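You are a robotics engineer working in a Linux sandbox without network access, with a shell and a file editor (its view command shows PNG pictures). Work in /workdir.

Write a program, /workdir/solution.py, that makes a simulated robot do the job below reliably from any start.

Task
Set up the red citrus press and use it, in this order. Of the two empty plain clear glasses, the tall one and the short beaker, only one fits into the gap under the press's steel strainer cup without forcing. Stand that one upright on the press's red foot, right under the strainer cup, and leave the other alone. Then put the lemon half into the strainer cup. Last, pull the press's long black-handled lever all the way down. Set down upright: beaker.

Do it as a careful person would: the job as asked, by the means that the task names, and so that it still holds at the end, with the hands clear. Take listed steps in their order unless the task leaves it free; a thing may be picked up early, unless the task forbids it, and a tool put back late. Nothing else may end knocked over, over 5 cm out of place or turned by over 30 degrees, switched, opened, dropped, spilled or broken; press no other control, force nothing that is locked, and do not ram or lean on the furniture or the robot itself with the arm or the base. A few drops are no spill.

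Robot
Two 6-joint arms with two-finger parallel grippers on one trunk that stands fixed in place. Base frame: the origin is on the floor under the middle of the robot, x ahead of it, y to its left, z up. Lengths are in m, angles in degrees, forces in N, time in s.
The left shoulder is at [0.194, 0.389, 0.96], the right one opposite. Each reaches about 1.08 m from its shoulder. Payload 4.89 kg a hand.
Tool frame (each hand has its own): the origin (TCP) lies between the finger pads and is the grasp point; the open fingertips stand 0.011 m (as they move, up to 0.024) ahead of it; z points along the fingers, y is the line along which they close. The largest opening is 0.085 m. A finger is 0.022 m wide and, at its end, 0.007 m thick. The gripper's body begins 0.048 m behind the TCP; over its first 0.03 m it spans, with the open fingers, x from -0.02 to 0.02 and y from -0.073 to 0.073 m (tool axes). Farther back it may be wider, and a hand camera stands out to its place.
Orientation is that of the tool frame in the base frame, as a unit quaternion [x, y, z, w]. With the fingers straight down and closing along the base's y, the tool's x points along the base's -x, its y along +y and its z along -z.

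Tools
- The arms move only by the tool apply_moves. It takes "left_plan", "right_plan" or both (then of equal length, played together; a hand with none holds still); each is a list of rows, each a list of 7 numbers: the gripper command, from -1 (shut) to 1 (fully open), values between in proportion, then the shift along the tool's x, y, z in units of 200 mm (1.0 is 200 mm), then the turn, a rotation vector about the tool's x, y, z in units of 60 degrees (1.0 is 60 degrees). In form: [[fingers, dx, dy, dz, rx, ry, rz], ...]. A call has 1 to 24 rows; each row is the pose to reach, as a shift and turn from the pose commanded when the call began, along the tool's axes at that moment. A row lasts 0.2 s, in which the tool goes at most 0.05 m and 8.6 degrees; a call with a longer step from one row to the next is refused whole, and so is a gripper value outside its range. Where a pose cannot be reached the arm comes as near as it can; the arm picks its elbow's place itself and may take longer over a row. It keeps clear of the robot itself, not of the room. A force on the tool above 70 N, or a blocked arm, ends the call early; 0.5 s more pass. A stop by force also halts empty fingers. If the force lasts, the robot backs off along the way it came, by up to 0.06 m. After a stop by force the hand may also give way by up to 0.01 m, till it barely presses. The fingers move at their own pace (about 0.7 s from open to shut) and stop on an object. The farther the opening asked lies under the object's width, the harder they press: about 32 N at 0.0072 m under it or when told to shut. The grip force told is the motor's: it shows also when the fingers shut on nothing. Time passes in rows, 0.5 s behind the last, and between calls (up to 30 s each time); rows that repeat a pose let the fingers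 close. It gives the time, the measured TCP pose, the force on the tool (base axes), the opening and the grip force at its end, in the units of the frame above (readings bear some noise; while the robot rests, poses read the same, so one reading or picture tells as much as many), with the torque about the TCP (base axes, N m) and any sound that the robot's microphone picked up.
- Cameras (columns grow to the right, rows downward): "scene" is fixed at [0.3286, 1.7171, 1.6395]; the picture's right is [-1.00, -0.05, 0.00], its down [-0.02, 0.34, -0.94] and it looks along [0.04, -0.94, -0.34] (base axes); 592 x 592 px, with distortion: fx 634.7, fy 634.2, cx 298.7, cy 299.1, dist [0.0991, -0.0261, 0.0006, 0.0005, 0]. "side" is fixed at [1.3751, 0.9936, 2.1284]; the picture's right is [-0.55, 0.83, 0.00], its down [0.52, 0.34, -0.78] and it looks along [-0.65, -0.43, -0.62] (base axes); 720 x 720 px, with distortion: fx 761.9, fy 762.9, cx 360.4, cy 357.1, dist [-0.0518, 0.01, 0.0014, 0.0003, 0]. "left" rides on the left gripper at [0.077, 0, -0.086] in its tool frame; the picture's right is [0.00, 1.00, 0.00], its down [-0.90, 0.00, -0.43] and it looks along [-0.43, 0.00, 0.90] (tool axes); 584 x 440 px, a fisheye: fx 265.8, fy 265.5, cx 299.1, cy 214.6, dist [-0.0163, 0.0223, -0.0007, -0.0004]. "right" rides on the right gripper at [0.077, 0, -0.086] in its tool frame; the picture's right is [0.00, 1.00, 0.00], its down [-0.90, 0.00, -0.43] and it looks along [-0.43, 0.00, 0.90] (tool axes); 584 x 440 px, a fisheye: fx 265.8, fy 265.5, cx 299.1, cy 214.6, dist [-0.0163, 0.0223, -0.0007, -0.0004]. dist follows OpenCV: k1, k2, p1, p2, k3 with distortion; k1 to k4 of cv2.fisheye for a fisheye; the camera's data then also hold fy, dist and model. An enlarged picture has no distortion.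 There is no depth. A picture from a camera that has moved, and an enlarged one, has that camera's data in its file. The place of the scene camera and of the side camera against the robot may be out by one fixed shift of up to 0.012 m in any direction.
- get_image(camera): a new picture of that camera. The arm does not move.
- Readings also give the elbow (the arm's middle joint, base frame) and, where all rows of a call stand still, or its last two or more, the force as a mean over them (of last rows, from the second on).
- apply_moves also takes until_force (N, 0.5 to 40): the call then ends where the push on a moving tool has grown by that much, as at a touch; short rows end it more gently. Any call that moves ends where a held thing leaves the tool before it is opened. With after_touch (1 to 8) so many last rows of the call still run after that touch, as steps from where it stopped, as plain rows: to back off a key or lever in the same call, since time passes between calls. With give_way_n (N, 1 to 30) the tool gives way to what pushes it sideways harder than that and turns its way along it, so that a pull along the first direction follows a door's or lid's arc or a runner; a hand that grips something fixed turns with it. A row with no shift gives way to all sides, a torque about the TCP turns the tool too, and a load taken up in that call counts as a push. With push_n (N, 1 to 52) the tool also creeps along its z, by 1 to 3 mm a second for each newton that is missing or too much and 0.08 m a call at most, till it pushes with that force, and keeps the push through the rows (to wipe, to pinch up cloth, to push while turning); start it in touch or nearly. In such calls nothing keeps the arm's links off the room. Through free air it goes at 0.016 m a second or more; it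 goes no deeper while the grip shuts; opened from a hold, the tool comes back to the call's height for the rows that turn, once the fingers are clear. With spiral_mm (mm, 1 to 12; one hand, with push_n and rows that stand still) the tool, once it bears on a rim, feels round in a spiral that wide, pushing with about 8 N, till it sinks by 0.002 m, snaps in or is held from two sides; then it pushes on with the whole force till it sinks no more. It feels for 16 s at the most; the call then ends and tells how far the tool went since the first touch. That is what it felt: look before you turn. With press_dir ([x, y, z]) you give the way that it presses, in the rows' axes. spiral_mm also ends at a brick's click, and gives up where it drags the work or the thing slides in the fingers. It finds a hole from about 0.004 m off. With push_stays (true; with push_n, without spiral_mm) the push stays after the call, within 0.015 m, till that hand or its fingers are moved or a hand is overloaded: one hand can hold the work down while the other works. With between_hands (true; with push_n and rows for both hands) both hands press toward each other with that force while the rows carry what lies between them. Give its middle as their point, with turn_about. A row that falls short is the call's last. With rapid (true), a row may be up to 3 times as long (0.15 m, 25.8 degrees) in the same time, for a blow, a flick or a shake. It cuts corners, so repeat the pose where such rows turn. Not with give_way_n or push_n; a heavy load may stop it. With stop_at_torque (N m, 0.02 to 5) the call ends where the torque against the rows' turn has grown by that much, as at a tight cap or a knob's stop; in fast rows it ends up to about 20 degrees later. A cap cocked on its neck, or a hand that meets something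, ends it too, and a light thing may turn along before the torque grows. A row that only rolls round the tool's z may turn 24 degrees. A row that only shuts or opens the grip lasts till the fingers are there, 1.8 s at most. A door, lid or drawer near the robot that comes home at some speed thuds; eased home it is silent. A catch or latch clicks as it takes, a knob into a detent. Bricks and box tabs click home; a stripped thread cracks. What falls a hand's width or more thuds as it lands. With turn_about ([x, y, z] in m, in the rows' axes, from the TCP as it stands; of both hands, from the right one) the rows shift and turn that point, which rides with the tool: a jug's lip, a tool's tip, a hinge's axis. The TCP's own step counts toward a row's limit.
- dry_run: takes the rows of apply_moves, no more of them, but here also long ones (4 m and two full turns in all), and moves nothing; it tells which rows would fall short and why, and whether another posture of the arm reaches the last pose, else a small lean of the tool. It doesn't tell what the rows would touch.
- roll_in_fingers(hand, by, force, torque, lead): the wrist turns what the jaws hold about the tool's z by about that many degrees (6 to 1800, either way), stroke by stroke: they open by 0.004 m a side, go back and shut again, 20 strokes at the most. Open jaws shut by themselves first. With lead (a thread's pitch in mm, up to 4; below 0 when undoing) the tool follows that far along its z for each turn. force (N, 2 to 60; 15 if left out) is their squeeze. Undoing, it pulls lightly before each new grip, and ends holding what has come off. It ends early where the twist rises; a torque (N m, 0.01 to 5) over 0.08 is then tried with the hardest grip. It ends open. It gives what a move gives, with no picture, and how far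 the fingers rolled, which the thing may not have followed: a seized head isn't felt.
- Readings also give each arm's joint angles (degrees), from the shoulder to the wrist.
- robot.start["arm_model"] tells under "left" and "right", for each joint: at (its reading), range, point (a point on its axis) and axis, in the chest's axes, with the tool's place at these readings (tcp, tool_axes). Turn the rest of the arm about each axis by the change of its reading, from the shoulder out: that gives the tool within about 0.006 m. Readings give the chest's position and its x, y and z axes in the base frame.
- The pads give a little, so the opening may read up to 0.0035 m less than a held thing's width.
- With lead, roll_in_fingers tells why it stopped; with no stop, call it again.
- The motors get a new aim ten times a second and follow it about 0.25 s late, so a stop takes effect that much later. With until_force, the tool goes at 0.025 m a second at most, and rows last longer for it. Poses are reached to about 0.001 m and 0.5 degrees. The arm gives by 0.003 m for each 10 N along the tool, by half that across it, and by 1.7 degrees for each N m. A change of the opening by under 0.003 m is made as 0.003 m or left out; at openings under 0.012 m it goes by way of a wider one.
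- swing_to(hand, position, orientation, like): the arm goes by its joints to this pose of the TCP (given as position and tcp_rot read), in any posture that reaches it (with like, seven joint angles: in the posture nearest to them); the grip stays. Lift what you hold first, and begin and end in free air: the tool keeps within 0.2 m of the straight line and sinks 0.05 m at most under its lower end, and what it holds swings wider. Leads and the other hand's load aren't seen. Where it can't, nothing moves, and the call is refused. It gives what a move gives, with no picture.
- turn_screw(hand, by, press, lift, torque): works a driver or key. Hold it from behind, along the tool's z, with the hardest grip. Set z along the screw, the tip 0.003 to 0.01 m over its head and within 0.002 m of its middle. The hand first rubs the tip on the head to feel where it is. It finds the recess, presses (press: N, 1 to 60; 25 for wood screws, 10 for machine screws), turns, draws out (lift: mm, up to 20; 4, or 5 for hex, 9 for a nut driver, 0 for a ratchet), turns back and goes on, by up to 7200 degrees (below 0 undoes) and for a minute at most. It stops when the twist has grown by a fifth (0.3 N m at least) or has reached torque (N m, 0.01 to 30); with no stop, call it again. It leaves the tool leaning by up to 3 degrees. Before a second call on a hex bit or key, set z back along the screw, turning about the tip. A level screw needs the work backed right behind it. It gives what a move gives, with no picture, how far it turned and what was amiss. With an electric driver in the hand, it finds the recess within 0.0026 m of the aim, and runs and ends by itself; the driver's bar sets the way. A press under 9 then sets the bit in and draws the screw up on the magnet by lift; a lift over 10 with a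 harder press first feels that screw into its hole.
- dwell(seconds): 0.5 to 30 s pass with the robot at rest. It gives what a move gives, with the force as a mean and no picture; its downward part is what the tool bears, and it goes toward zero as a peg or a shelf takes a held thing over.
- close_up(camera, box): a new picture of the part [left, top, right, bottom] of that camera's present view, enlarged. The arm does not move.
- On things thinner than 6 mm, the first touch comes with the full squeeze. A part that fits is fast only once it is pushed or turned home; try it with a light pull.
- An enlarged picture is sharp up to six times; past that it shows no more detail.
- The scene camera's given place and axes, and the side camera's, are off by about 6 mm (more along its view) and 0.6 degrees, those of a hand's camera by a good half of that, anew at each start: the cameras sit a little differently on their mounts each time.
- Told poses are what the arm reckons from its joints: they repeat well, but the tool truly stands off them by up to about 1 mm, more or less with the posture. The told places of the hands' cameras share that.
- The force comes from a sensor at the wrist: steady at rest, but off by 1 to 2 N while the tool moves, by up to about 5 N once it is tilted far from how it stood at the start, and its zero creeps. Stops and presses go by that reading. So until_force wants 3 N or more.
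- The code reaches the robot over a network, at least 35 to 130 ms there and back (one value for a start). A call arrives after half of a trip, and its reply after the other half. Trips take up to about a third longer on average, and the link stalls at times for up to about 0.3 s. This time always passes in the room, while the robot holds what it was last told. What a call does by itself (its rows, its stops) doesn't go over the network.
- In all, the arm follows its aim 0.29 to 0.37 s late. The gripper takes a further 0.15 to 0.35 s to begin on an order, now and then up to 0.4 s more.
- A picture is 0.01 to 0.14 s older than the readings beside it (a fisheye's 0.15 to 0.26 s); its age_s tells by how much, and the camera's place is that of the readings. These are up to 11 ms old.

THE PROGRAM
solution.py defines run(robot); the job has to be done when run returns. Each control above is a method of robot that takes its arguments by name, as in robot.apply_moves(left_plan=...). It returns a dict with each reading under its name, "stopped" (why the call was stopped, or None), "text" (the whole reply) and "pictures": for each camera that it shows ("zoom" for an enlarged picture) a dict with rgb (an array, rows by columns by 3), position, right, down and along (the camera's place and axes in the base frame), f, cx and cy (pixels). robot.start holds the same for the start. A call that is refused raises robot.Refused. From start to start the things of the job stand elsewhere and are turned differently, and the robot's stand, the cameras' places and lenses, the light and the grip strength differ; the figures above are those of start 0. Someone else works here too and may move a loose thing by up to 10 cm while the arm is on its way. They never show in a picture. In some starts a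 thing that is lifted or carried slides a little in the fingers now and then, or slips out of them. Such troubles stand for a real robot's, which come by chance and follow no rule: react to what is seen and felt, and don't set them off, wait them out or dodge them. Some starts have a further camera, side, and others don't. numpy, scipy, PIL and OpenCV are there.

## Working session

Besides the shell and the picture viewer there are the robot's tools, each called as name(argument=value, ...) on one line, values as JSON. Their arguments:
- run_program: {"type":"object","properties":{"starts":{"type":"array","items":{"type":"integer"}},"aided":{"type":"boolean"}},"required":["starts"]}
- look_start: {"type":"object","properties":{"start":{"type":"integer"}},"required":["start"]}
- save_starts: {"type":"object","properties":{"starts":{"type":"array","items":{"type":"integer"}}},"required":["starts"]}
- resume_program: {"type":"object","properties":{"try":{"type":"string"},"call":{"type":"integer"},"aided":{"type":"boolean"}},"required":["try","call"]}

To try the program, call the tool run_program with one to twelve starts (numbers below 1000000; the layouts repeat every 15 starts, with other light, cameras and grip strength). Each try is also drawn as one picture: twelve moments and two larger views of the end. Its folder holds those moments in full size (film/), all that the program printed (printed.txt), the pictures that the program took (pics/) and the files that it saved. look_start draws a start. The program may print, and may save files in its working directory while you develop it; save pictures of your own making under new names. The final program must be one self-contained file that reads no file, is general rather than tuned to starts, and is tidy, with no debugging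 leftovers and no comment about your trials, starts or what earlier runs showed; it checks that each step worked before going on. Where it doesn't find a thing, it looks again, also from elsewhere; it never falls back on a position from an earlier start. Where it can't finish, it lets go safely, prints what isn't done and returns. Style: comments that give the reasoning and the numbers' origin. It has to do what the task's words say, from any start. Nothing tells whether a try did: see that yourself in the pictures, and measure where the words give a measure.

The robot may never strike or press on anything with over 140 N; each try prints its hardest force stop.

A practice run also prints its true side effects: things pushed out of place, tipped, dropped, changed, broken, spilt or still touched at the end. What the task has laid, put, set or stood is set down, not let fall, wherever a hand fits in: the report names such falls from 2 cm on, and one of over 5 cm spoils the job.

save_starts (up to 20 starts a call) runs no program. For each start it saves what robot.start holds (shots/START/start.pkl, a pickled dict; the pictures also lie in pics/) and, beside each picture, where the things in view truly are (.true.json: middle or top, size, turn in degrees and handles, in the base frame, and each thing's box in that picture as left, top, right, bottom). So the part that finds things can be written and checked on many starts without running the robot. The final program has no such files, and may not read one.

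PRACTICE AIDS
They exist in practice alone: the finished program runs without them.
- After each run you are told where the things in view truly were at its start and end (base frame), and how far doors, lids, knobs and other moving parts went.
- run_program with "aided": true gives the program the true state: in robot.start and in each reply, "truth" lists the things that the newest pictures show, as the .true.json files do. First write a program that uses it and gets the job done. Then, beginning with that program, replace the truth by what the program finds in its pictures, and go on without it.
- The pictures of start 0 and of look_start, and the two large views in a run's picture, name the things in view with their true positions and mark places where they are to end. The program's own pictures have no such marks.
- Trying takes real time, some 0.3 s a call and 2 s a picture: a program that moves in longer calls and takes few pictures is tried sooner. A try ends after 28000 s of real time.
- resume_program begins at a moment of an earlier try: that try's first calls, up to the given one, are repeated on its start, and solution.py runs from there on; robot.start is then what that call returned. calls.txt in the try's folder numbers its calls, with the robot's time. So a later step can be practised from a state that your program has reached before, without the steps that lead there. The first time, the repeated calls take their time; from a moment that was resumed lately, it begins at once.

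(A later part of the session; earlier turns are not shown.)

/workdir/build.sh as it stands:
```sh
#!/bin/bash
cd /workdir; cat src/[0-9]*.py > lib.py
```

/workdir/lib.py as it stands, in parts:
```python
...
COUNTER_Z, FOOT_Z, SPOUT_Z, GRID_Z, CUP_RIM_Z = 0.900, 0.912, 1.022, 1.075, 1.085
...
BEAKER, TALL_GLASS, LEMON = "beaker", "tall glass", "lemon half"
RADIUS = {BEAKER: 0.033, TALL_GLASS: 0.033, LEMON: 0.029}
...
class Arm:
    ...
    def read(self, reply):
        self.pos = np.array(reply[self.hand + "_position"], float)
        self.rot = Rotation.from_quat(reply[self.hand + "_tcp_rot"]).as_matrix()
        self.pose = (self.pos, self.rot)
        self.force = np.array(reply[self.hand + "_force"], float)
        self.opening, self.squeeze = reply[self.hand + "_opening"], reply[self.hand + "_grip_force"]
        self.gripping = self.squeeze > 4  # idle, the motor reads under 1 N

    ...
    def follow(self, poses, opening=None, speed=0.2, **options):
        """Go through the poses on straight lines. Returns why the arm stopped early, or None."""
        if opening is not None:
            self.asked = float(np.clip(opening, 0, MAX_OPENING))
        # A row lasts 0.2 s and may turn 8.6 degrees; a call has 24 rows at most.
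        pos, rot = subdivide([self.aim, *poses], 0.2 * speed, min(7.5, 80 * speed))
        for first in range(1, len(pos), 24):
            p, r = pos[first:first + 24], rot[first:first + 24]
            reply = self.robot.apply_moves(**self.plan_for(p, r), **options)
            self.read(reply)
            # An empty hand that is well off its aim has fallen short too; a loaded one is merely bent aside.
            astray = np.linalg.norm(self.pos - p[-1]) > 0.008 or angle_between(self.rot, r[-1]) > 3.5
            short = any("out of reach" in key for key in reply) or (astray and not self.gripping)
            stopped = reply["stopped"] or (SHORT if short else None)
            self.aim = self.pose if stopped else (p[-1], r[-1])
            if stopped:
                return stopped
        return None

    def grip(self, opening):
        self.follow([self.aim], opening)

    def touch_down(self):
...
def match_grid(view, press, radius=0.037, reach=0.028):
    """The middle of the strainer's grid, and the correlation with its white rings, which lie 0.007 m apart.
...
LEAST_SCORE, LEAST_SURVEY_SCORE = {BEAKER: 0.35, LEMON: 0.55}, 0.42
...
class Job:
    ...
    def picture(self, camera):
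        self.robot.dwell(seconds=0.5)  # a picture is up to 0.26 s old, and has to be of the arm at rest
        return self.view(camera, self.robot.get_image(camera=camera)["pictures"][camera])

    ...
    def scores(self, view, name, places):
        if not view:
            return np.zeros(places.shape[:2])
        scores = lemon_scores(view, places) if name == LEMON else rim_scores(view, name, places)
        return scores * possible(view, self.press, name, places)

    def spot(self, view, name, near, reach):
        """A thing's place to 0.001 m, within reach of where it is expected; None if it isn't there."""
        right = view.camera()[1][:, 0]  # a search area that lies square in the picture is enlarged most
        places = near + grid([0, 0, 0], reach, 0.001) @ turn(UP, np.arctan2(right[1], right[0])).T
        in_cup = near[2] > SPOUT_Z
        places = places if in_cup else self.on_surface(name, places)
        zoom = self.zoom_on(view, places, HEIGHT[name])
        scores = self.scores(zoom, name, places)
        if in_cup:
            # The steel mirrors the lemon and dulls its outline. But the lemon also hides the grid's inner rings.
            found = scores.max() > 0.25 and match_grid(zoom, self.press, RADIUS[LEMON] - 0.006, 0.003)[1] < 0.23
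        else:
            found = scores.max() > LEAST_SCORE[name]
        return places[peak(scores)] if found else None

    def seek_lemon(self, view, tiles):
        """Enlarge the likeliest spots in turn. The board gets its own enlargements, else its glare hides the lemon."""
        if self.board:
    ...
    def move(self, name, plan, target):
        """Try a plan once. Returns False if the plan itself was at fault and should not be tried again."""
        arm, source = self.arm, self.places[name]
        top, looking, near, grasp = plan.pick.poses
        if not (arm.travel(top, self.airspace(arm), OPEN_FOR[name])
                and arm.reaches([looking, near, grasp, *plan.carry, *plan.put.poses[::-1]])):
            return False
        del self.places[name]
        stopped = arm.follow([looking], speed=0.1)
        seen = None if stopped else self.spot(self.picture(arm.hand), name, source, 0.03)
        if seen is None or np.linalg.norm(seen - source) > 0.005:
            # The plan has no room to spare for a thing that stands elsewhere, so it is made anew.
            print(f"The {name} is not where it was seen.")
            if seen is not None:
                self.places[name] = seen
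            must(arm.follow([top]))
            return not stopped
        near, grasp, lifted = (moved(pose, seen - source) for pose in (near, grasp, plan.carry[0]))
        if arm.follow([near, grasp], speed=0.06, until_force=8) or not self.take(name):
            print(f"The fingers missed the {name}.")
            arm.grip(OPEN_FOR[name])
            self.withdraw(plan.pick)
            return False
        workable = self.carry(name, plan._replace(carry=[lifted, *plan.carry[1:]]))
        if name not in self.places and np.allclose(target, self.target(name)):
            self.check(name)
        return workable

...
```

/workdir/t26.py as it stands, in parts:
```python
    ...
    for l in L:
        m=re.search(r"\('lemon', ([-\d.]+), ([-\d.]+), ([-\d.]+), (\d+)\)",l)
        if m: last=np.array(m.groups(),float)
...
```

```bash
cd /workdir && python3 - <<'E'
def sub(p,old,new):
    s=open(p).read(); assert s.count(old)==1,(p,old,s.count(old)); open(p,'w').write(s.replace(old,new))
J='src/60_job.py'
sub(J,'''        if in_cup:
            # The steel mirrors the lemon and dulls its outline. But the lemon also hides the grid's inner rings.
            found = scores.max() > 0.25 and match_grid(zoom, self.press, RADIUS[LEMON] - 0.006, 0.003)[1] < 0.23
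        else:
            found = scores.max() > LEAST_SCORE[name]
''','''        found = scores.max() > LEAST_SCORE[name]
        if in_cup and not found:
            # The steel mirrors the lemon and dulls its outline. But the lemon also hides the grid's inner rings.
            found = scores.max() > 0.25 and match_grid(zoom, self.press, RADIUS[LEMON] - 0.006, 0.003)[1] < 0.23
''')
sub(J,'''        seen = None if stopped else self.spot(self.picture(arm.hand), name, source, 0.03)
''','''        if stopped:
            seen = None
        elif source[2] > SPOUT_Z:  # it was just seen from higher up, where the cup's wall hides less of it
            seen = source
        else:
            seen = self.spot(self.picture(arm.hand), name, source, 0.03)
''')
E
./build.sh; awk 'length>120' lib.py
```

```text
(no output)
```

run_program(starts=[45011,45005,43514,43508,45009,37502,39010,40506], aided=true)

```text
start 45011: the program ran to its end; ended at 219 s after 144 calls; force stops 0; side effects: none; picture: runs/038_start45011/film.png
truly, at the start (base frame, m): juice beaker middle [0.866, 0.16, 0.943], turned -160.0 degrees; foot of the press top [0.65, -0.04, 0.912], turned 0.0 degrees; lemon half middle [0.835, 0.367, 0.94], turned 166.0 degrees; press's strainer top [0.65, -0.04, 1.075], turned 0.0 degrees; press lever middle [0.65, -0.151, 1.298], turned to 100.0 degrees (shut 100.0, open 0.0); wooden board middle [0.75, 0.343, 0.911], turned 3.0 degrees; syrup pump middle [0.815, -0.051, 1.094], slid to -0.0 (shut 0.0, open 0.013)
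truly, at the end (base frame, m): juice beaker middle [0.652, -0.041, 0.955], turned -165.0 degrees; foot of the press top [0.65, -0.04, 0.912], turned 0.0 degrees; lemon half middle [0.653, -0.038, 1.092], turned 168.0 degrees; press's strainer top [0.65, -0.04, 1.075], turned 0.0 degrees; press lever middle [0.65, -0.151, 1.298], turned to 100.0 degrees (shut 100.0, open 0.0); syrup pump middle [0.815, -0.051, 1.094], slid to -0.0 (shut 0.0, open 0.013)
truly, parts that move: press lever turns from 100 (shut) to 0 (open) degrees: 100 at the start, 0 to 100 on the way, 100 at the end; syrup pump slides from 0 (shut) to 13 (open) mm: -0 at the start, -0 to -0 on the way, -0 at the end; top bar drawer unit drawer slides from 0 (shut) to 475 (open) mm: 0 at the start, 0 to 0 on the way, 0 at the end; second bar drawer unit drawer slides from 0 (shut) to 475 (open) mm: 0 at the start, 0 to 0 on the way, 0 at the end
Done: the beaker and the lemon half are in place, and the lever went all the way down.

start 45005: the program ran to its end; ended at 415 s after 256 calls; force stops 0; side effects: lemon half broken; picture: runs/038_start45005/film.png
truly, at the start (base frame, m): juice beaker middle [0.852, 0.072, 0.943], turned 65.0 degrees; foot of the press top [0.7, -0.04, 0.912], turned 0.0 degrees; lemon half middle [0.786, 0.334, 0.94], turned -60.0 degrees; press's strainer top [0.7, -0.04, 1.075], turned 0.0 degrees; press lever middle [0.7, -0.151, 1.298], turned to 100.0 degrees (shut 100.0, open 0.0); syrup pump middle [0.865, -0.051, 1.094], slid to -0.0 (shut 0.0, open 0.013)
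truly, at the end (base frame, m): juice beaker middle [0.699, -0.041, 0.955], turned 61.0 degrees; foot of the press top [0.7, -0.04, 0.912], turned 0.0 degrees; lemon half middle [0.7, -0.036, 1.093], turned -58.0 degrees; press's strainer top [0.7, -0.04, 1.075], turned 0.0 degrees; press lever middle [0.7, -0.151, 1.298], turned to 100.0 degrees (shut 100.0, open 0.0); syrup pump middle [0.865, -0.051, 1.094], slid to -0.0 (shut 0.0, open 0.013)
truly, parts that move: press lever turns from 100 (shut) to 0 (open) degrees: 100 at the start, -0 to 100 on the way, 100 at the end; syrup pump slides from 0 (shut) to 13 (open) mm: -0 at the start, -0 to -0 on the way, -0 at the end
The beaker slid by 0.010 m in the fingers.
The beaker slid by 0.007 m in the fingers.
The beaker slid by 0.013 m in the fingers.
The beaker slid by 0.012 m in the fingers.
The beaker slid by 0.020 m in the fingers.
The beaker slid by 0.020 m in the fingers.
The beaker is not where it was seen.
The beaker slid by 0.008 m in the fingers.
Done: the beaker and the lemon half are in place, and the lever went all the way down.

start 43514: the program ran to its end; ended at 242 s after 179 calls; force stops 0; side effects: none; picture: runs/038_start43514/film.png
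truly, at the start (base frame, m): juice beaker middle [0.926, 0.075, 0.943], turned 139.0 degrees; foot of the press top [0.7, -0.09, 0.912], turned 0.0 degrees; lemon half middle [0.784, 0.232, 0.94], turned -53.0 degrees; press's strainer top [0.7, -0.09, 1.075], turned 0.0 degrees; press lever middle [0.7, -0.201, 1.298], turned to 100.0 degrees (shut 100.0, open 0.0); syrup pump middle [0.865, -0.101, 1.094], slid to -0.0 (shut 0.0, open 0.013); wooden board middle [0.8, 0.249, 0.911], turned 3.0 degrees
truly, at the end (base frame, m): juice beaker middle [0.7, -0.091, 0.955], turned 139.0 degrees; foot of the press top [0.7, -0.09, 0.912], turned 0.0 degrees; lemon half middle [0.7, -0.087, 1.092], turned -52.0 degrees; press's strainer top [0.7, -0.09, 1.075], turned 0.0 degrees; press lever middle [0.7, -0.201, 1.298], turned to 100.0 degrees (shut 100.0, open 0.0); syrup pump middle [0.865, -0.101, 1.094], slid to -0.0 (shut 0.0, open 0.013)
truly, parts that move: press lever turns from 100 (shut) to 0 (open) degrees: 100 at the start, -0 to 100 on the way, 100 at the end; syrup pump slides from 0 (shut) to 13 (open) mm: -0 at the start, -0 to -0 on the way, -0 at the end
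Done: the beaker and the lemon half are in place, and the lever went all the way down.

start 43508: the program ran to its end; ended at 223 s after 163 calls; force stops 0; side effects: none; picture: runs/038_start43508/film.png
truly, at the start (base frame, m): juice beaker middle [0.777, 0.04, 0.943], turned 10.0 degrees; foot of the press top [0.65, -0.09, 0.912], turned 0.0 degrees; lemon half middle [0.82, 0.355, 0.94], turned 73.0 degrees; press's strainer top [0.65, -0.09, 1.075], turned 0.0 degrees; press lever middle [0.65, -0.201, 1.298], turned to 100.0 degrees (shut 100.0, open 0.0); syrup pump middle [0.815, -0.101, 1.094], slid to -0.0 (shut 0.0, open 0.013); wooden board middle [0.75, 0.389, 0.911], turned 3.0 degrees; sugar syrup bottle middle [0.815, -0.12, 0.981], turned 180.0 degrees
truly, at the end (base frame, m): juice beaker middle [0.65, -0.089, 0.955], turned 9.0 degrees; foot of the press top [0.65, -0.09, 0.912], turned 0.0 degrees; lemon half middle [0.649, -0.088, 1.092], turned 73.0 degrees; press's strainer top [0.65, -0.09, 1.075], turned 0.0 degrees; press lever middle [0.65, -0.201, 1.298], turned to 100.0 degrees (shut 100.0, open 0.0); syrup pump middle [0.815, -0.101, 1.094], slid to -0.0 (shut 0.0, open 0.013)
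truly, parts that move: press lever turns from 100 (shut) to 0 (open) degrees: 100 at the start, -0 to 100 on the way, 100 at the end; syrup pump slides from 0 (shut) to 13 (open) mm: -0 at the start, -0 to -0 on the way, -0 at the end; top bar drawer unit drawer slides from 0 (shut) to 475 (open) mm: 0 at the start, 0 to 0 on the way, 0 at the end
Done: the beaker and the lemon half are in place, and the lever went all the way down.

start 45009: the program ran to its end; ended at 199 s after 143 calls; force stops 0; side effects: none; picture: runs/038_start45009/film.png
truly, at the start (base frame, m): juice beaker middle [0.809, 0.105, 0.943], turned -110.0 degrees; foot of the press top [0.7, -0.09, 0.912], turned 0.0 degrees; lemon half middle [1.031, 0.326, 0.94], turned -18.0 degrees; press's strainer top [0.7, -0.09, 1.075], turned 0.0 degrees; press lever middle [0.7, -0.201, 1.298], turned to 100.0 degrees (shut 100.0, open 0.0); syrup pump middle [0.865, -0.101, 1.094], slid to -0.0 (shut 0.0, open 0.013)
truly, at the end (base frame, m): juice beaker middle [0.7, -0.092, 0.955], turned -110.0 degrees; foot of the press top [0.7, -0.09, 0.912], turned 0.0 degrees; lemon half middle [0.698, -0.086, 1.093], turned -17.0 degrees; press's strainer top [0.7, -0.09, 1.075], turned 0.0 degrees; press lever middle [0.7, -0.201, 1.298], turned to 100.0 degrees (shut 100.0, open 0.0); syrup pump middle [0.865, -0.101, 1.094], slid to -0.0 (shut 0.0, open 0.013)
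truly, parts that move: press lever turns from 100 (shut) to 0 (open) degrees: 100 at the start, -0 to 100 on the way, 100 at the end; syrup pump slides from 0 (shut) to 13 (open) mm: -0 at the start, -0 to -0 on the way, -0 at the end; top bar drawer unit drawer slides from 0 (shut) to 475 (open) mm: 0 at the start, 0 to 0 on the way, 0 at the end; second bar drawer unit drawer slides from 0 (shut) to 475 (open) mm: 0 at the start, 0 to 0 on the way, 0 at the end
Done: the beaker and the lemon half are in place, and the lever went all the way down.

start 37502: the program ran to its end; ended at 287 s after 217 calls; force stops 0; side effects: none; picture: runs/038_start37502/film.png
truly, at the start (base frame, m): juice beaker middle [0.829, 0.139, 0.943], turned 98.0 degrees; foot of the press top [0.65, 0.01, 0.912], turned 0.0 degrees; lemon half middle [0.75, 0.398, 0.94], turned -31.0 degrees; press's strainer top [0.65, 0.01, 1.075], turned 0.0 degrees; press lever middle [0.65, -0.101, 1.298], turned to 100.0 degrees (shut 100.0, open 0.0); wooden board middle [0.75, 0.398, 0.911], turned 3.0 degrees; syrup pump middle [0.815, -0.001, 1.094], slid to -0.0 (shut 0.0, open 0.013)
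truly, at the end (base frame, m): juice beaker middle [0.65, 0.008, 0.955], turned 98.0 degrees; foot of the press top [0.65, 0.01, 0.912], turned 0.0 degrees; lemon half middle [0.652, 0.01, 1.092], turned -10.0 degrees; press's strainer top [0.65, 0.01, 1.075], turned 0.0 degrees; press lever middle [0.65, -0.101, 1.298], turned to 100.0 degrees (shut 100.0, open 0.0); syrup pump middle [0.815, -0.001, 1.094], slid to -0.0 (shut 0.0, open 0.013)
truly, parts that move: press lever turns from 100 (shut) to 0 (open) degrees: 100 at the start, -0 to 100 on the way, 100 at the end; syrup pump slides from 0 (shut) to 13 (open) mm: -0 at the start, -0 to -0 on the way, -0 at the end
The lemon half slipped out of the fingers.
The lemon half is not where it was seen.
Done: the beaker and the lemon half are in place, and the lever went all the way down.

start 39010: the program ran to its end; ended at 255 s after 203 calls; force stops 0; side effects: none; picture: runs/038_start39010/film.png
truly, at the start (base frame, m): juice beaker middle [0.842, 0.185, 0.943], turned -130.0 degrees; foot of the press top [0.7, -0.04, 0.912], turned 0.0 degrees; lemon half middle [0.793, 0.375, 0.94], turned 145.0 degrees; press's strainer top [0.7, -0.04, 1.075], turned 0.0 degrees; press lever middle [0.7, -0.151, 1.298], turned to 100.0 degrees (shut 100.0, open 0.0); syrup pump middle [0.865, -0.051, 1.094], slid to -0.0 (shut 0.0, open 0.013)
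truly, at the end (base frame, m): juice beaker middle [0.7, -0.041, 0.955], turned -129.0 degrees; foot of the press top [0.7, -0.04, 0.912], turned 0.0 degrees; lemon half middle [0.701, -0.039, 1.092], turned 146.0 degrees; press's strainer top [0.7, -0.04, 1.075], turned 0.0 degrees; press lever middle [0.7, -0.151, 1.298], turned to 100.0 degrees (shut 100.0, open 0.0); syrup pump middle [0.865, -0.051, 1.094], slid to -0.0 (shut 0.0, open 0.013)
truly, parts that move: press lever turns from 100 (shut) to 0 (open) degrees: 100 at the start, -0 to 100 on the way, 100 at the end; syrup pump slides from 0 (shut) to 13 (open) mm: -0 at the start, -0 to -0 on the way, -0 at the end; top bar drawer unit drawer slides from 0 (shut) to 475 (open) mm: 0 at the start, 0 to 0 on the way, 0 at the end
The beaker is not where it was seen.
The lemon half slipped out of the fingers.
Done: the beaker and the lemon half are in place, and the lever went all the way down.

start 40506: the program ran to its end; ended at 303 s after 236 calls; force stops 0; side effects: none; picture: runs/038_start40506/film.png
truly, at the start (base frame, m): juice beaker middle [0.751, 0.088, 0.943], turned 46.0 degrees; foot of the press top [0.65, -0.04, 0.912], turned 0.0 degrees; lemon half middle [0.815, 0.242, 0.94], turned 67.0 degrees; press's strainer top [0.65, -0.04, 1.075], turned 0.0 degrees; press lever middle [0.65, -0.151, 1.298], turned to 100.0 degrees (shut 100.0, open 0.0); wooden board middle [0.75, 0.284, 0.911], turned 3.0 degrees; syrup pump middle [0.815, -0.051, 1.094], slid to -0.0 (shut 0.0, open 0.013)
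truly, at the end (base frame, m): juice beaker middle [0.649, -0.039, 0.955], turned 43.0 degrees; foot of the press top [0.65, -0.04, 0.912], turned 0.0 degrees; lemon half middle [0.649, -0.034, 1.092], turned 68.0 degrees; press's strainer top [0.65, -0.04, 1.075], turned 0.0 degrees; press lever middle [0.65, -0.151, 1.298], turned to 100.0 degrees (shut 100.0, open 0.0); syrup pump middle [0.815, -0.051, 1.094], slid to -0.0 (shut 0.0, open 0.013)
truly, parts that move: press lever turns from 100 (shut) to 0 (open) degrees: 100 at the start, -0 to 100 on the way, 100 at the end; syrup pump slides from 0 (shut) to 13 (open) mm: -0 at the start, -0 to -0 on the way, -0 at the end
The beaker is not where it was seen.
The beaker slid by 0.012 m in the fingers.
The lemon half slipped out of the fingers.
Done: the beaker and the lemon half are in place, and the lever went all the way down.
```

```bash
cd /workdir && python3 rep.py 038 && cat runs/038_start45005/log.txt | grep -v "look/travel\|board\|# move\|# survey\|withdraw\|escape\|move/travel" | sed -e 's/bring.move.move.//' -e 's/stopped in row.*line/STOP/' -e 's/stopped in row.*the row.s li*n*/STOP/' -e 's/carry.carry.//' -e 's/carry.set_down.set_down.//' -e 's/pull_lever.work_lever.//' -e "s/'juice', //" -e "s/'lemon', //" | cut -c1-175 | head -150
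```

```text
37502(2) l.99 S[l4.6,b3.7,tFalse] b.61 b.58 | l.97 S[b1.3,l3.7,t4.5] l.95 INJ EDGE 0.022 LOST LEMON HALF l?.27 l?.29 l?.37 | l.00 S[b1.3,l6.2,t1.8] l.89 | l.88 | l.99 S[b1.3,l2.7,t3.8] l.99 l.92 | b.59 left(-15,0,1)True off 2/2 S25 F49 min-0.0
39010(10) l.97 S[l2.4,b2.1,tFalse] b?.22 | l.96 S[l2.4,b2.2,t4.3] b.69 b.55 | l.97 S[b1.3,l1.5,t2.9] l.94 INJ EDGE 0.026 LOST LEMON HALF l?.27 l?.25 l?.35 | l.99 S[b1.3,l4.0,t4.3] l.88 l.95 | b.56 right(0,-20,1)True off 1/1 S22 F41 min-0.0
40506(6) l.98 S[l1.1,b2.0,t3.2] b?.15 | l.98 S[l1.3,b2.0,t3.2] b.69 LOST BEAKER | b.59 b.65 | l.98 S[b1.1,l0.5,t3.2] l.97 INJ EDGE 0.031 LOST LEMON HALF l?.29 l?.32 l?.36 | l.00 S[b1.1,l1.9,t3.2] l.81 l.89 | b.62 right(0,-20,1)True off 1/6 S41 F43 min-0.0
43508(8) l.98 S[l3.4,b3.2,t3.5] b.50 b.58 | l.97 S[b1.9,l3.3,t7.1] l.96 INJ 15 316 l.77 | l.95 | b.56 right(0,-20,1)True off 1/2 S36 F44 min-0.0
43514(14) l.98 S[l1.6,b1.7,t2.4] b.58 | l.97 S[l1.9,b0.9,t3.8] b.66 b.59 | l.97 S[b0.9,l0.8,t2.4] l.94 INJ 15 58 l.98 | l.90 | b.60 right(0,0,1)True off 1/3 S44 F46 min-0.0
45005(5) l.98 S[l2.5,b1.0,tFalse] b.60 LOST BEAKER | b.70 LOST BEAKER | b.64 LOST BEAKER | b.66 LOST BEAKER | b.66 LOST BEAKER | b.62 LOST BEAKER | b.65 | b.66 LOST BEAKER | b.68 b.59 | l.97 S[b1.2,l2.2,t2.1] l.95 INJ 20 25 l.86 | l.86 | b.57 right(0,-20,1)True off 1/4 S43 F40 min-0.0
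45009(9) l.99 S[l2.3,b1.8,tFalse] b.68 b.59 | l.99 S[b1.2,l2.3,t4.9] l.93 INJ 20 333 l.98 | l.93 | b.59 right(0,0,1)True off 2/4 S40 F37 min-0.0
45011(11) l.97 S[l0.5,b2.2,tFalse] b.69 b.56 | l.97 S[b0.6,l1.4,t4.8] l.90 INJ 20 127 l.89 | l.90 | b.58 right(0,-20,1)True off 2/4 S40 F43 min0.0
   # coarse [ 0.7   -0.038  0.   ] 0.0
   # fine [ 0.7008 -0.0395 -0.0014] [ 0.1127 -2.1207  0.5154  3.479  -6.7109 -3.5708]
   # spot lemon half [0.7884 0.3335 0.922 ] 0.983
   # plan beaker (-80, -80, 4) [ 0.7008 -0.0395  0.912 ]
39 39.2 follow l [0.8497, 0.0906, 1.0228] F [0.4, -0.3, 0.1] o 0.0852 0.0   (0.852, 0.072, 0.943, 0) (0.786, 0.334, 0.94, 0) 100.0
   # spot beaker [0.8538 0.0734 0.9   ] 0.604
43 44.6 follow l [0.853, 0.0773, 0.9477] F [1.0, -3.2, 0.0] o 0.0852 0.0   (0.852, 0.072, 0.943, 0) (0.786, 0.334, 0.94, 0) 100.0
44 46.6 take/grip/follow l [0.853, 0.0773, 0.9479] F [1.2, -3.0, -0.1] o 0.0648 34.4   (0.854, 0.072, 0.943, 0) (0.786, 0.334, 0.94, 0) 100.0
45 47.8 carry/follow l [0.8532, 0.0769, 0.9599] F [1.2, -3.0, -1.2] o 0.0656 37.7   (0.854, 0.072, 0.945, 1) (0.786, 0.334, 0.94, 0) 100.0
46 51.0 carry/follow l [0.6916, 0.0738, 0.9594] F [1.5, -2.8, -1.7] o 0.0656 36.8   (0.692, 0.069, 0.944, 1) (0.786, 0.334, 0.94, 0) 100.0
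47 52.2 carry/follow l [0.6921, 0.0736, 0.9799] F [1.1, -2.7, -1.3] o 0.0656 37.3   (0.692, 0.069, 0.965, 1) (0.786, 0.334, 0.94, 0) 100.0
48 55.4 carry/follow l [0.6914, 0.0139, 0.9795] F [1.4, -2.7, -1.2] o 0.0656 36.8   (0.692, 0.009, 0.964, 1) (0.786, 0.334, 0.94, 0) 100.0
49 57.4 touch_down/follow l [0.6912, 0.0136, 0.9703] F [1.6, -2.8, 0.5] o 0.0656 36.9 STOP  (0.692, 0.009, 0.955, 1) (0.786, 0.334, 0.94, 0) 100.0
   # LOST beaker
   # plan beaker (-100, -100, 4) [ 0.7008 -0.0395  0.912 ]
54 67.8 follow l [0.6949, 0.0279, 1.0347] F [0.6, -0.4, 0.0] o 0.0852 0.2   (0.691, 0.009, 0.955, 0) (0.786, 0.334, 0.94, 0) 100.0
   # spot beaker [0.693  0.0105 0.912 ] 0.696
58 73.3 follow l [0.6934, 0.0146, 0.9603] F [1.7, -2.3, 0.7] o 0.0852 0.0   (0.691, 0.009, 0.955, 0) (0.786, 0.334, 0.94, 0) 100.0
59 75.5 take/grip/follow l [0.6934, 0.0147, 0.9605] F [1.6, -2.3, 0.8] o 0.0652 37.8   (0.692, 0.008, 0.955, 0) (0.786, 0.334, 0.94, 0) 100.0
60 76.7 carry/follow l [0.6938, 0.0142, 0.9716] F [1.9, -2.0, -1.2] o 0.0652 38.0   (0.692, 0.008, 0.966, 0) (0.786, 0.334, 0.94, 0) 100.0
61 78.5 carry/follow l [0.7099, 0.0733, 0.9717] F [1.7, -2.9, -0.4] o 0.0656 41.0   (0.709, 0.067, 0.959, 0) (0.786, 0.334, 0.94, 0) 100.0
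62 79.5 carry/follow l [0.7104, 0.0739, 0.9801] F [1.8, -2.2, -0.6] o 0.0656 40.6   (0.709, 0.068, 0.967, 1) (0.786, 0.334, 0.94, 0) 100.0
63 82.7 carry/follow l [0.7104, 0.0137, 0.9804] F [1.6, -2.2, -0.7] o 0.0656 41.0   (0.709, 0.008, 0.968, 0) (0.786, 0.334, 0.94, 0) 100.0
64 84.9 touch_down/follow l [0.7107, 0.0134, 0.9673] F [2.0, -2.1, 1.0] o 0.0656 40.4 STOP  (0.709, 0.007, 0.955, 0) (0.786, 0.334, 0.94, 0) 100.0
   # LOST beaker
   # plan beaker (-120, -120, 4) [ 0.7008 -0.0395  0.912 ]
69 95.3 follow l [0.7191, 0.026, 1.0353] F [0.7, 0.0, 0.0] o 0.0852 0.0   (0.709, 0.007, 0.955, 0) (0.786, 0.334, 0.94, 0) 100.0
   # spot beaker [0.7118 0.0084 0.912 ] 0.635
73 100.8 follow l [0.713, 0.0124, 0.96] F [2.1, -1.7, 1.3] o 0.0852 0.0   (0.709, 0.007, 0.955, 0) (0.786, 0.334, 0.94, 0) 100.0
74 103.0 take/grip/follow l [0.7131, 0.0125, 0.9601] F [1.9, -1.6, 1.2] o 0.0648 33.9   (0.71, 0.007, 0.955, 0) (0.786, 0.334, 0.94, 0) 100.0
75 104.2 carry/follow l [0.7131, 0.0123, 0.9718] F [2.3, -1.9, -0.3] o 0.0648 34.4   (0.71, 0.007, 0.966, 0) (0.786, 0.334, 0.94, 0) 100.0
76 106.0 carry/follow l [0.7279, 0.0736, 0.9716] F [1.8, -1.8, -0.4] o 0.0652 36.5   (0.724, 0.068, 0.954, 2) (0.786, 0.334, 0.94, 0) 100.0
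77 107.0 carry/follow l [0.7277, 0.0734, 0.9796] F [1.8, -1.7, -0.8] o 0.0652 36.6   (0.724, 0.068, 0.962, 2) (0.786, 0.334, 0.94, 0) 100.0
78 110.5 carry/follow l [0.7273, 0.0072, 0.9801] F [1.8, -1.4, -0.2] o 0.0652 36.6   (0.723, 0.002, 0.963, 2) (0.786, 0.334, 0.94, 0) 100.0
79 112.2 touch_down/follow l [0.7275, 0.0068, 0.973] F [2.0, -1.7, 1.6] o 0.0652 36.1 STOP  (0.723, 0.002, 0.955, 2) (0.786, 0.334, 0.94, 0) 100.0
   # LOST beaker
   # plan beaker (-120, -120, 4) [ 0.7008 -0.0395  0.912 ]
84 122.4 follow l [0.7351, 0.0199, 1.0352] F [0.4, 0.1, 0.5] o 0.0852 0.1   (0.724, 0.002, 0.955, 0) (0.786, 0.334, 0.94, 0) 100.0
   # spot beaker [0.7259 0.002  0.912 ] 0.659
88 127.9 follow l [0.7276, 0.0058, 0.9602] F [2.4, -1.5, 1.1] o 0.0852 0.1   (0.724, 0.002, 0.955, 0) (0.786, 0.334, 0.94, 0) 100.0
89 129.9 take/grip/follow l [0.7277, 0.006, 0.9604] F [1.9, -1.5, 3.9] o 0.064 33.7   (0.725, 0.001, 0.955, 0) (0.786, 0.334, 0.94, 0) 100.0
90 131.2 carry/follow l [0.7277, 0.0061, 0.9724] F [2.2, -1.5, -0.5] o 0.064 33.4   (0.725, 0.001, 0.966, 0) (0.786, 0.334, 0.94, 0) 100.0
91 132.9 carry/follow l [0.7277, 0.0741, 0.9723] F [2.4, -1.9, -0.4] o 0.0648 36.9   (0.724, 0.069, 0.955, 0) (0.786, 0.334, 0.94, 0) 100.0
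92 133.9 carry/follow l [0.7277, 0.0738, 0.9803] F [2.1, -1.6, -1.0] o 0.0648 37.2   (0.724, 0.069, 0.963, 0) (0.786, 0.334, 0.94, 0) 100.0
93 137.4 carry/follow l [0.7276, 0.0078, 0.9798] F [2.3, -1.5, -0.3] o 0.0648 37.0   (0.724, 0.003, 0.963, 0) (0.786, 0.334, 0.94, 0) 100.0
94 139.4 touch_down/follow l [0.7277, 0.0078, 0.9719] F [1.7, -1.6, 1.7] o 0.0648 36.6 STOP  (0.724, 0.003, 0.955, 0) (0.786, 0.334, 0.94, 0) 100.0
   # LOST beaker
   # plan beaker (-120, -120, 4) [ 0.7008 -0.0395  0.912 ]
99 149.6 follow l [0.7361, 0.0207, 1.0354] F [0.3, 0.2, 0.1] o 0.0852 0.0   (0.724, 0.003, 0.955, 0) (0.786, 0.334, 0.94, 0) 100.0
   # spot beaker [0.7261 0.003  0.912 ] 0.661
103 155.1 follow l [0.7281, 0.0062, 0.9596] F [2.2, -1.4, 1.0] o 0.0852 0.0   (0.724, 0.003, 0.955, 0) (0.786, 0.334, 0.94, 0) 100.0
104 157.3 take/grip/follow l [0.7282, 0.0063, 0.9598] F [2.0, -1.4, 1.0] o 0.0636 29.5   (0.725, 0.001, 0.955, 0) (0.786, 0.334, 0.94, 0) 100.0
105 158.5 carry/follow l [0.7281, 0.006, 0.9721] F [2.0, -1.4, -0.2] o 0.0636 30.3   (0.725, 0.001, 0.967, 0) (0.786, 0.334, 0.94, 0) 100.0
106 160.3 carry/follow l [0.7278, 0.0733, 0.9727] F [1.7, -2.0, 0.0] o 0.0648 33.6   (0.727, 0.073, 0.955, 11) (0.786, 0.334, 0.94, 0) 100.0
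107 161.3 carry/follow l [0.7281, 0.0741, 0.9802] F [1.8, -1.8, -0.8] o 0.0648 34.3   (0.728, 0.074, 0.962, 11) (0.786, 0.334, 0.94, 0) 100.0
108 164.7 carry/follow l [0.7274, 0.0072, 0.9802] F [2.0, -1.7, 1.1] o 0.0652 36.6   (0.725, 0.004, 0.956, 2) (0.786, 0.334, 0.94, 0) 100.0
109 165.9 touch_down/follow l [0.7279, 0.0069, 0.9801] F [2.0, -1.7, 1.4] o 0.0652 36.7 STOP  (0.726, 0.003, 0.956, 2) (0.786, 0.334, 0.94, 0) 100.0
   # LOST beaker
   # plan beaker (-120, -120, 4) [ 0.7008 -0.0395  0.912 ]
114 175.8 follow l [0.7356, 0.0198, 1.0347] F [0.2, -0.1, 0.1] o 0.0852 0.1   (0.726, 0.003, 0.955, 0) (0.786, 0.334, 0.94, 0) 100.0
   # spot beaker [0.7278 0.0047 0.912 ] 0.624
118 181.3 follow l [0.7293, 0.0088, 0.96] F [2.1, -2.0, 1.0] o 0.0852 0.0   (0.726, 0.003, 0.955, 0) (0.786, 0.334, 0.94, 0) 100.0
119 183.6 take/grip/follow l [0.7293, 0.0087, 0.9601] F [2.4, -2.1, 1.3] o 0.0636 25.8   (0.726, 0.003, 0.955, 0) (0.786, 0.334, 0.94, 0) 100.0
120 184.8 carry/follow l [0.729, 0.0087, 0.9715] F [1.8, -1.9, -0.5] o 0.0636 26.3   (0.726, 0.003, 0.966, 0) (0.786, 0.334, 0.94, 0) 100.0
121 187.2 carry/follow l [0.728, 0.0736, 0.9726] F [1.9, -2.0, -0.3] o 0.0644 39.6   (0.725, 0.07, 0.957, 3) (0.786, 0.334, 0.94, 0) 100.0
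122 188.2 carry/follow l [0.7278, 0.0736, 0.9799] F [1.7, -1.6, -0.5] o 0.0644 40.2   (0.725, 0.07, 0.964, 3) (0.786, 0.334, 0.94, 0) 100.0
123 191.7 carry/follow l [0.7282, 0.0074, 0.9804] F [1.9, -1.6, 1.0] o 0.0652 43.0   (0.728, 0.009, 0.959, 10) (0.786, 0.334, 0.94, 0) 100.0
124 192.8 touch_down/follow l [0.7283, 0.0074, 0.9804] F [1.8, -1.8, 1.4] o 0.0652 42.4 STOP  (0.728, 0.009, 0.959, 10) (0.786, 0.334, 0.94, 0) 100.0
   # LOST beaker
   # plan beaker (-120, -120, 4) [ 0.7008 -0.0395  0.912 ]
129 202.9 follow l [0.7353, 0.0202, 1.0349] F [0.3, -0.1, 0.2] o 0.0852 0.0   (0.731, 0.01, 0.955, 0) (0.786, 0.334, 0.94, 0) 100.0
   # spot beaker [0.732  0.0099 0.912 ] 0.653
133 205.7 follow l [0.7352, 0.0204, 1.1101] F [0.6, -0.4, -0.3] o 0.0852 0.1   (0.731, 0.01, 0.955, 0) (0.786, 0.334, 0.94, 0) 100.0
   # plan beaker (-120, -120, 4) [ 0.7008 -0.0395  0.912 ]
136 209.6 follow l [0.7412, 0.0265, 1.0356] F [0.4, 0.2, 0.3] o 0.0852 0.1   (0.731, 0.01, 0.955, 0) (0.786, 0.334, 0.94, 0) 100.0
   # spot beaker [0.7325 0.0108 0.912 ] 0.664
140 215.1 follow l [0.7338, 0.0143, 0.9598] F [2.0, -1.6, 1.0] o 0.0852 0.1   (0.731, 0.01, 0.955, 0) (0.786, 0.334, 0.94, 0) 100.0
141 217.2 take/grip/follow l [0.7338, 0.0144, 0.9599] F [1.8, -2.0, 1.0] o 0.0636 29.5   (0.731, 0.009, 0.955, 0) (0.786, 0.334, 0.94, 0) 100.0
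142 218.4 carry/follow l [0.734, 0.0141, 0.9716] F [1.8, -1.8, -0.2] o 0.0636 29.5   (0.731, 0.009, 0.966, 0) (0.786, 0.334, 0.94, 0) 100.0
143 220.2 carry/follow l [0.7272, 0.0734, 0.9721] F [1.9, -1.8, -0.4] o 0.0644 32.4   (0.725, 0.07, 0.956, 3) (0.786, 0.334, 0.94, 0) 100.0
144 221.2 carry/follow l [0.7272, 0.0731, 0.9799] F [1.8, -1.7, -0.9] o 0.0644 34.2   (0.725, 0.069, 0.963, 3) (0.786, 0.334, 0.94, 0) 100.0
145 224.7 carry/follow l [0.7276, 0.0075, 0.9795] F [2.0, -2.0, -0.6] o 0.0644 32.0   (0.726, 0.004, 0.967, 0) (0.786, 0.334, 0.94, 0) 100.0
146 226.9 touch_down/follow l [0.7277, 0.0072, 0.9675] F [2.0, -1.5, 1.4] o 0.0644 32.5 STOP  (0.726, 0.004, 0.955, 0) (0.786, 0.334, 0.94, 0) 100.0
   # LOST beaker
   # plan beaker (-120, -120, 4) [ 0.7008 -0.0395  0.912 ]
151 237.3 follow l [0.7347, 0.0198, 1.0347] F [0.7, -0.3, 0.0] o 0.0852 0.0   (0.726, 0.004, 0.955, 0) (0.786, 0.334, 0.94, 0) 100.0
   # spot beaker [0.7276 0.0049 0.912 ] 0.684
155 242.8 follow l [0.7295, 0.0085, 0.9603] F [1.7, -1.8, 1.1] o 0.0852 0.0   (0.726, 0.004, 0.955, 0) (0.786, 0.334, 0.94, 0) 100.0
156 245.1 take/grip/follow l [0.7296, 0.0086, 0.9605] F [1.6, -1.8, 1.1] o 0.0636 25.5   (0.726, 0.003, 0.955, 0) (0.786, 0.334, 0.94, 0) 100.0
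157 246.3 carry/follow l [0.7293, 0.0084, 0.9722] F [1.6, -1.9, -0.4] o 0.0636 25.6   (0.726, 0.003, 0.966, 0) (0.786, 0.334, 0.94, 0) 100.0
158 248.1 carry/follow l [0.7282, 0.0735, 0.9726] F [1.8, -1.8, -0.7] o 0.0636 25.5   (0.725, 0.068, 0.967, 0) (0.786, 0.334, 0.94, 0) 100.0
159 249.1 carry/follow l [0.7282, 0.0736, 0.9799] F [2.2, -1.8, -0.7] o 0.0636 26.0   (0.725, 0.068, 0.974, 0) (0.786, 0.334, 0.94, 0) 100.0
160 252.6 carry/follow l [0.7273, 0.0073, 0.9799] F [1.6, -1.5, -0.6] o 0.0636 25.5   (0.724, 0.002, 0.974, 0) (0.786, 0.334, 0.94, 0) 100.0
161 255.4 touch_down/follow l [0.7274, 0.0073, 0.9604] F [2.3, -1.7, 1.9] o 0.0636 25.9 STOP  (0.724, 0.002, 0.955, 0) (0.786, 0.334, 0.94, 0) 100.0
162 258.1 follow l [0.7027, -0.0361, 0.9687] F [2.1, -1.5, -0.3] o 0.0636 26.0   (0.699, -0.041, 0.963, 0) (0.786, 0.334, 0.94, 0) 100.0
163 259.8 touch_down/follow l [0.7023, -0.0361, 0.9603] F [1.7, -1.7, 1.4] o 0.0636 26.1 STOP  (0.699, -0.041, 0.955, 0) (0.786, 0.334, 0.94, 0) 100.0
164 261.4 grip/follow l [0.7023, -0.0361, 0.9603] F [1.7, -1.5, 0.6] o 0.0852 0.0   (0.699, -0.041, 0.955, 0) (0.786, 0.334, 0.94, 0) 100.0
   # spot beaker [ 0.7002 -0.0408  0.912 ] 0.595
   # spot lemon half [0.7854 0.3319 0.922 ] 0.975
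   # plan lemon half (-110, -110, 4) [ 0.7008 -0.0395  1.075 ]
194 294.9 follow l [0.79, 0.3461, 1.0015] F [0.3, -0.3, -0.3] o 0.0804 0.1   (0.699, -0.041, 0.955, 0) (0.786, 0.334, 0.94, 0) 100.0
   # spot lemon half [0.7867 0.3325 0.922 ] 0.955
198 299.7 follow l [0.7861, 0.3327, 0.9468] F [0.3, -0.2, -0.3] o 0.0804 0.1   (0.699, -0.041, 0.955, 0) (0.786, 0.334, 0.94, 0) 100.0
199 301.9 take/grip/follow l [0.7862, 0.3326, 0.9472] F [-0.3, -0.3, 2.3] o 0.0484 37.1   (0.699, -0.041, 0.955, 0) (0.787, 0.334, 0.94, 0) 100.0
200 303.6 carry/follow l [0.786, 0.3327, 0.9743] F [-0.1, -0.5, -1.6] o 0.0484 36.9   (0.699, -0.041, 0.955, 0) (0.787, 0.334, 0.967, 0) 100.0
201 306.4 carry/follow l [0.7013, 0.1101, 0.9741] F [0.1, -0.3, -1.2] o 0.0484 36.6   (0.699, -0.041, 0.955, 0) (0.702, 0.111, 0.967, 0) 100.0
202 308.6 carry/follow l [0.7005, 0.0806, 1.1315] F [0.4, -0.1, -0.8] o 0.0484 36.8   (0.699, -0.041, 0.955, 0) (0.701, 0.081, 1.124, 1) 100.0
203 310.4 carry/follow l [0.7004, -0.0399, 1.132] F [0.1, -0.1, -0.8] o 0.0484 36.9   (0.699, -0.041, 0.955, 0) (0.701, -0.039, 1.125, 1) 100.0
   # INJ 20 25
204 311.6 carry/set_down/follow l [0.7185, -0.0316, 1.132] F [0.1, -0.3, -1.0] o 0.0484 37.4   (0.699, -0.041, 0.955, 0) (0.719, -0.03, 1.125, 1) 100.0
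205 314.6 touch_down/follow l [0.7188, -0.0317, 1.1105] F [0.6, 0.1, 0.4] o 0.0484 37.1 STOP  (0.699, -0.041, 0.955, 0) (0.719, -0.031, 1.103, 1) 100.0
206 316.0 grip/follow l [0.7188, -0.0317, 1.1105] F [0.5, -0.1, -0.2] o 0.062 0.2   (0.699, -0.041, 0.955, 0) (0.716, -0.032, 1.099, 13) 100.0
   # spot lemon half [ 0.7206 -0.0356  1.075 ] 0.856
   # plan lemon half (-110, -110, 2) [ 0.7008 -0.0395  1.075 ]
215 325.9 follow l [0.7254, -0.0207, 1.1645] F [0.4, -0.1, -0.5] o 0.08 0.0   (0.699, -0.041, 0.955, 0) (0.716, -0.032, 1.099, 13) 100.0
216 329.1 follow l [0.7206, -0.0354, 1.1096] F [0.2, -0.3, 0.0] o 0.08 0.0   (0.699, -0.041, 0.955, 0) (0.716, -0.032, 1.099, 13) 100.0
217 331.4 take/grip/follow l [0.7205, -0.0354, 1.1098] F [-0.3, -0.2, -0.2] o 0.0484 41.7   (0.699, -0.041, 0.955, 0) (0.717, -0.033, 1.099, 15) 100.0
218 333.0 carry/follow l [0.7203, -0.0353, 1.1378] F [-0.1, 0.1, -1.2] o 0.0484 42.7   (0.699, -0.041, 0.955, 0) (0.718, -0.033, 1.127, 15) 100.0
219 334.1 carry/follow l [0.7009, -0.0386, 1.1369] F [0.3, -0.2, -1.0] o 0.0484 41.6   (0.699, -0.041, 0.955, 0) (0.698, -0.036, 1.126, 15) 100.0
220 337.5 touch_down/follow l [0.7009, -0.039, 1.1099] F [0.4, 0.0, 0.0] o 0.0484 41.8 STOP  (0.699, -0.041, 0.955, 0) (0.698, -0.036, 1.099, 15) 100.0
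221 339.0 grip/follow l [0.7009, -0.039, 1.1099] F [0.3, -0.1, -0.4] o 0.062 0.1   (0.699, -0.041, 0.955, 0) (0.7, -0.036, 1.093, 0) 100.0
   # spot lemon half [ 0.702 -0.037  1.075] 0.86
   # spot beaker [ 0.7002 -0.0408  0.912 ] 0.568
232 356.2 pull_lever/make_way/make_way/travel/follow l [0.3116, 0.2077, 1.2483] F [-0.3, 0.3, -0.9] o 0.0852 0.0   (0.699, -0.041, 0.955, 0) (0.7, -0.036, 1.093, 0) 100.0
233 361.3 pull_lever/travel/follow r [0.6064, -0.1726, 1.382] F [2.1, 3.9, -2.0] o 0.0852 0.1   (0.699, -0.041, 0.955, 0) (0.7, -0.036, 1.093, 0) 100.0
235 366.3 pull_lever/follow r [0.7011, -0.1792, 1.4152] F [1.6, 3.3, -2.2] o 0.0852 0.1   (0.699, -0.041, 0.955, 0) (0.7, -0.036, 1.093, 0) 100.0
236 368.3 work_lever/grip/follow r [0.7008, -0.1793, 1.4154] F [0.1, 3.2, -2.4] o 0.0264 42.8   (0.699, -0.041, 0.955, 0) (0.7, -0.036, 1.093, 0) 100.0
237 373.9 work_lever/follow r [0.7006, 0.0836, 1.3232] F [0.5, 2.6, -1.8] o 0.0264 42.9   (0.699, -0.041, 0.955, 0) (0.7, -0.036, 1.093, 0) 41.4
238 377.2 work_lever/follow r [0.7009, 0.1482, 1.1945] F [-2.1, 0.6, 0.0] o 0.0264 43.0   (0.699, -0.041, 0.955, 0) (0.7, -0.036, 1.093, 0) 12.1
239 380.4 work_lever/follow r [0.701, 0.1542, 1.1552] F [-2.4, 1.2, 0.4] o 0.0264 43.2  ['heard: thud'] (0.699, -0.041, 0.955, 0) (0.7, -0.036, 1.093, 0) 4.0
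240 382.2 work_lever/follow r [0.7009, 0.1547, 1.1431] F [-0.1, 3.6, 4.7] o 0.0264 43.2   (0.699, -0.041, 0.955, 0) (0.7, -0.036, 1.093, 0) 1.6
241 383.5 work_lever/follow r [0.7009, 0.1547, 1.1411] F [0.7, 3.7, 10.7] o 0.0264 42.9   (0.699, -0.041, 0.955, 0) (0.7, -0.036, 1.093, 0) 1.2
242 384.5 work_lever/follow r [0.7009, 0.1547, 1.1401] F [0.2, 3.2, 15.1] o 0.0264 43.1   (0.699, -0.041, 0.955, 0) (0.7, -0.036, 1.092, 0) 1.0
243 385.5 work_lever/follow r [0.7011, 0.1547, 1.1397] F [1.4, 3.3, 17.8] o 0.0264 42.7   (0.699, -0.041, 0.955, 0) (0.7, -0.036, 1.092, 0) 0.9
244 386.6 work_lever/follow r [0.7011, 0.1547, 1.1388] F [2.5, 4.4, 21.4] o 0.0264 42.6   (0.699, -0.041, 0.955, 0) (0.7, -0.036, 1.092, 0) 0.7
245 387.6 work_lever/follow r [0.7009, 0.1547, 1.1381] F [3.3, 5.1, 25.4] o 0.0264 42.7   (0.699, -0.041, 0.955, 0) (0.7, -0.036, 1.092, 0) 0.6
246 388.6 work_lever/follow r [0.7012, 0.1548, 1.1374] F [3.3, 5.5, 27.6] o 0.0268 43.1   (0.699, -0.041, 0.955, 0) (0.7, -0.036, 1.092, 0) 0.4
247 389.9 work_lever/follow r [0.7009, 0.1548, 1.1353] F [5.6, 8.9, 29.5] o 0.0268 42.7   (0.699, -0.041, 0.955, 0) (0.7, -0.036, 1.092, 0) 0.1
248 390.9 work_lever/follow r [0.701, 0.1548, 1.135] F [6.4, 8.8, 33.7] o 0.0268 42.5   (0.699, -0.041, 0.955, 0) (0.7, -0.036, 1.092, 0) -0.0
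249 391.9 work_lever/follow r [0.701, 0.1548, 1.135] F [8.4, 10.1, 40.1] o 0.0268 42.7   (0.699, -0.041, 0.955, 0) (0.7, -0.036, 1.092, 0) -0.0
251 399.1 work_lever/follow r [0.7012, 0.1535, 1.1648] F [1.3, 4.1, -1.3] o 0.0264 42.6   (0.699, -0.041, 0.955, 0) (0.7, -0.036, 1.093, 0) 5.9
252 404.7 work_lever/follow r [0.7011, -0.0085, 1.3931] F [1.4, 6.9, 0.1] o 0.0264 43.0   (0.699, -0.041, 0.955, 0) (0.7, -0.036, 1.093, 0) 64.8
253 407.7 work_lever/follow r [0.7014, -0.1397, 1.4203] F [1.8, 4.2, 2.1] o 0.0264 43.1   (0.699, -0.041, 0.955, 0) (0.7, -0.036, 1.093, 0) 91.9
254 410.9 work_lever/follow r [0.7013, -0.1766, 1.4165] F [2.9, 4.0, 0.6] o 0.0264 42.3   (0.699, -0.041, 0.955, 0) (0.7, -0.036, 1.093, 0) 99.4
   # lever right (0, -20, 1) True
255 412.8 pull_lever/grip/follow r [0.7014, -0.1766, 1.416] F [1.6, 4.0, -2.0] o 0.0848 0.1   (0.699, -0.041, 0.955, 0) (0.7, -0.036, 1.093, 0) 100.0
256 414.6 pull_lever/follow r [0.6068, -0.1717, 1.3821] F [1.5, 3.4, -1.6] o 0.0848 0.1   (0.699, -0.041, 0.955, 0) (0.7, -0.036, 1.093, 0) 100.0
```

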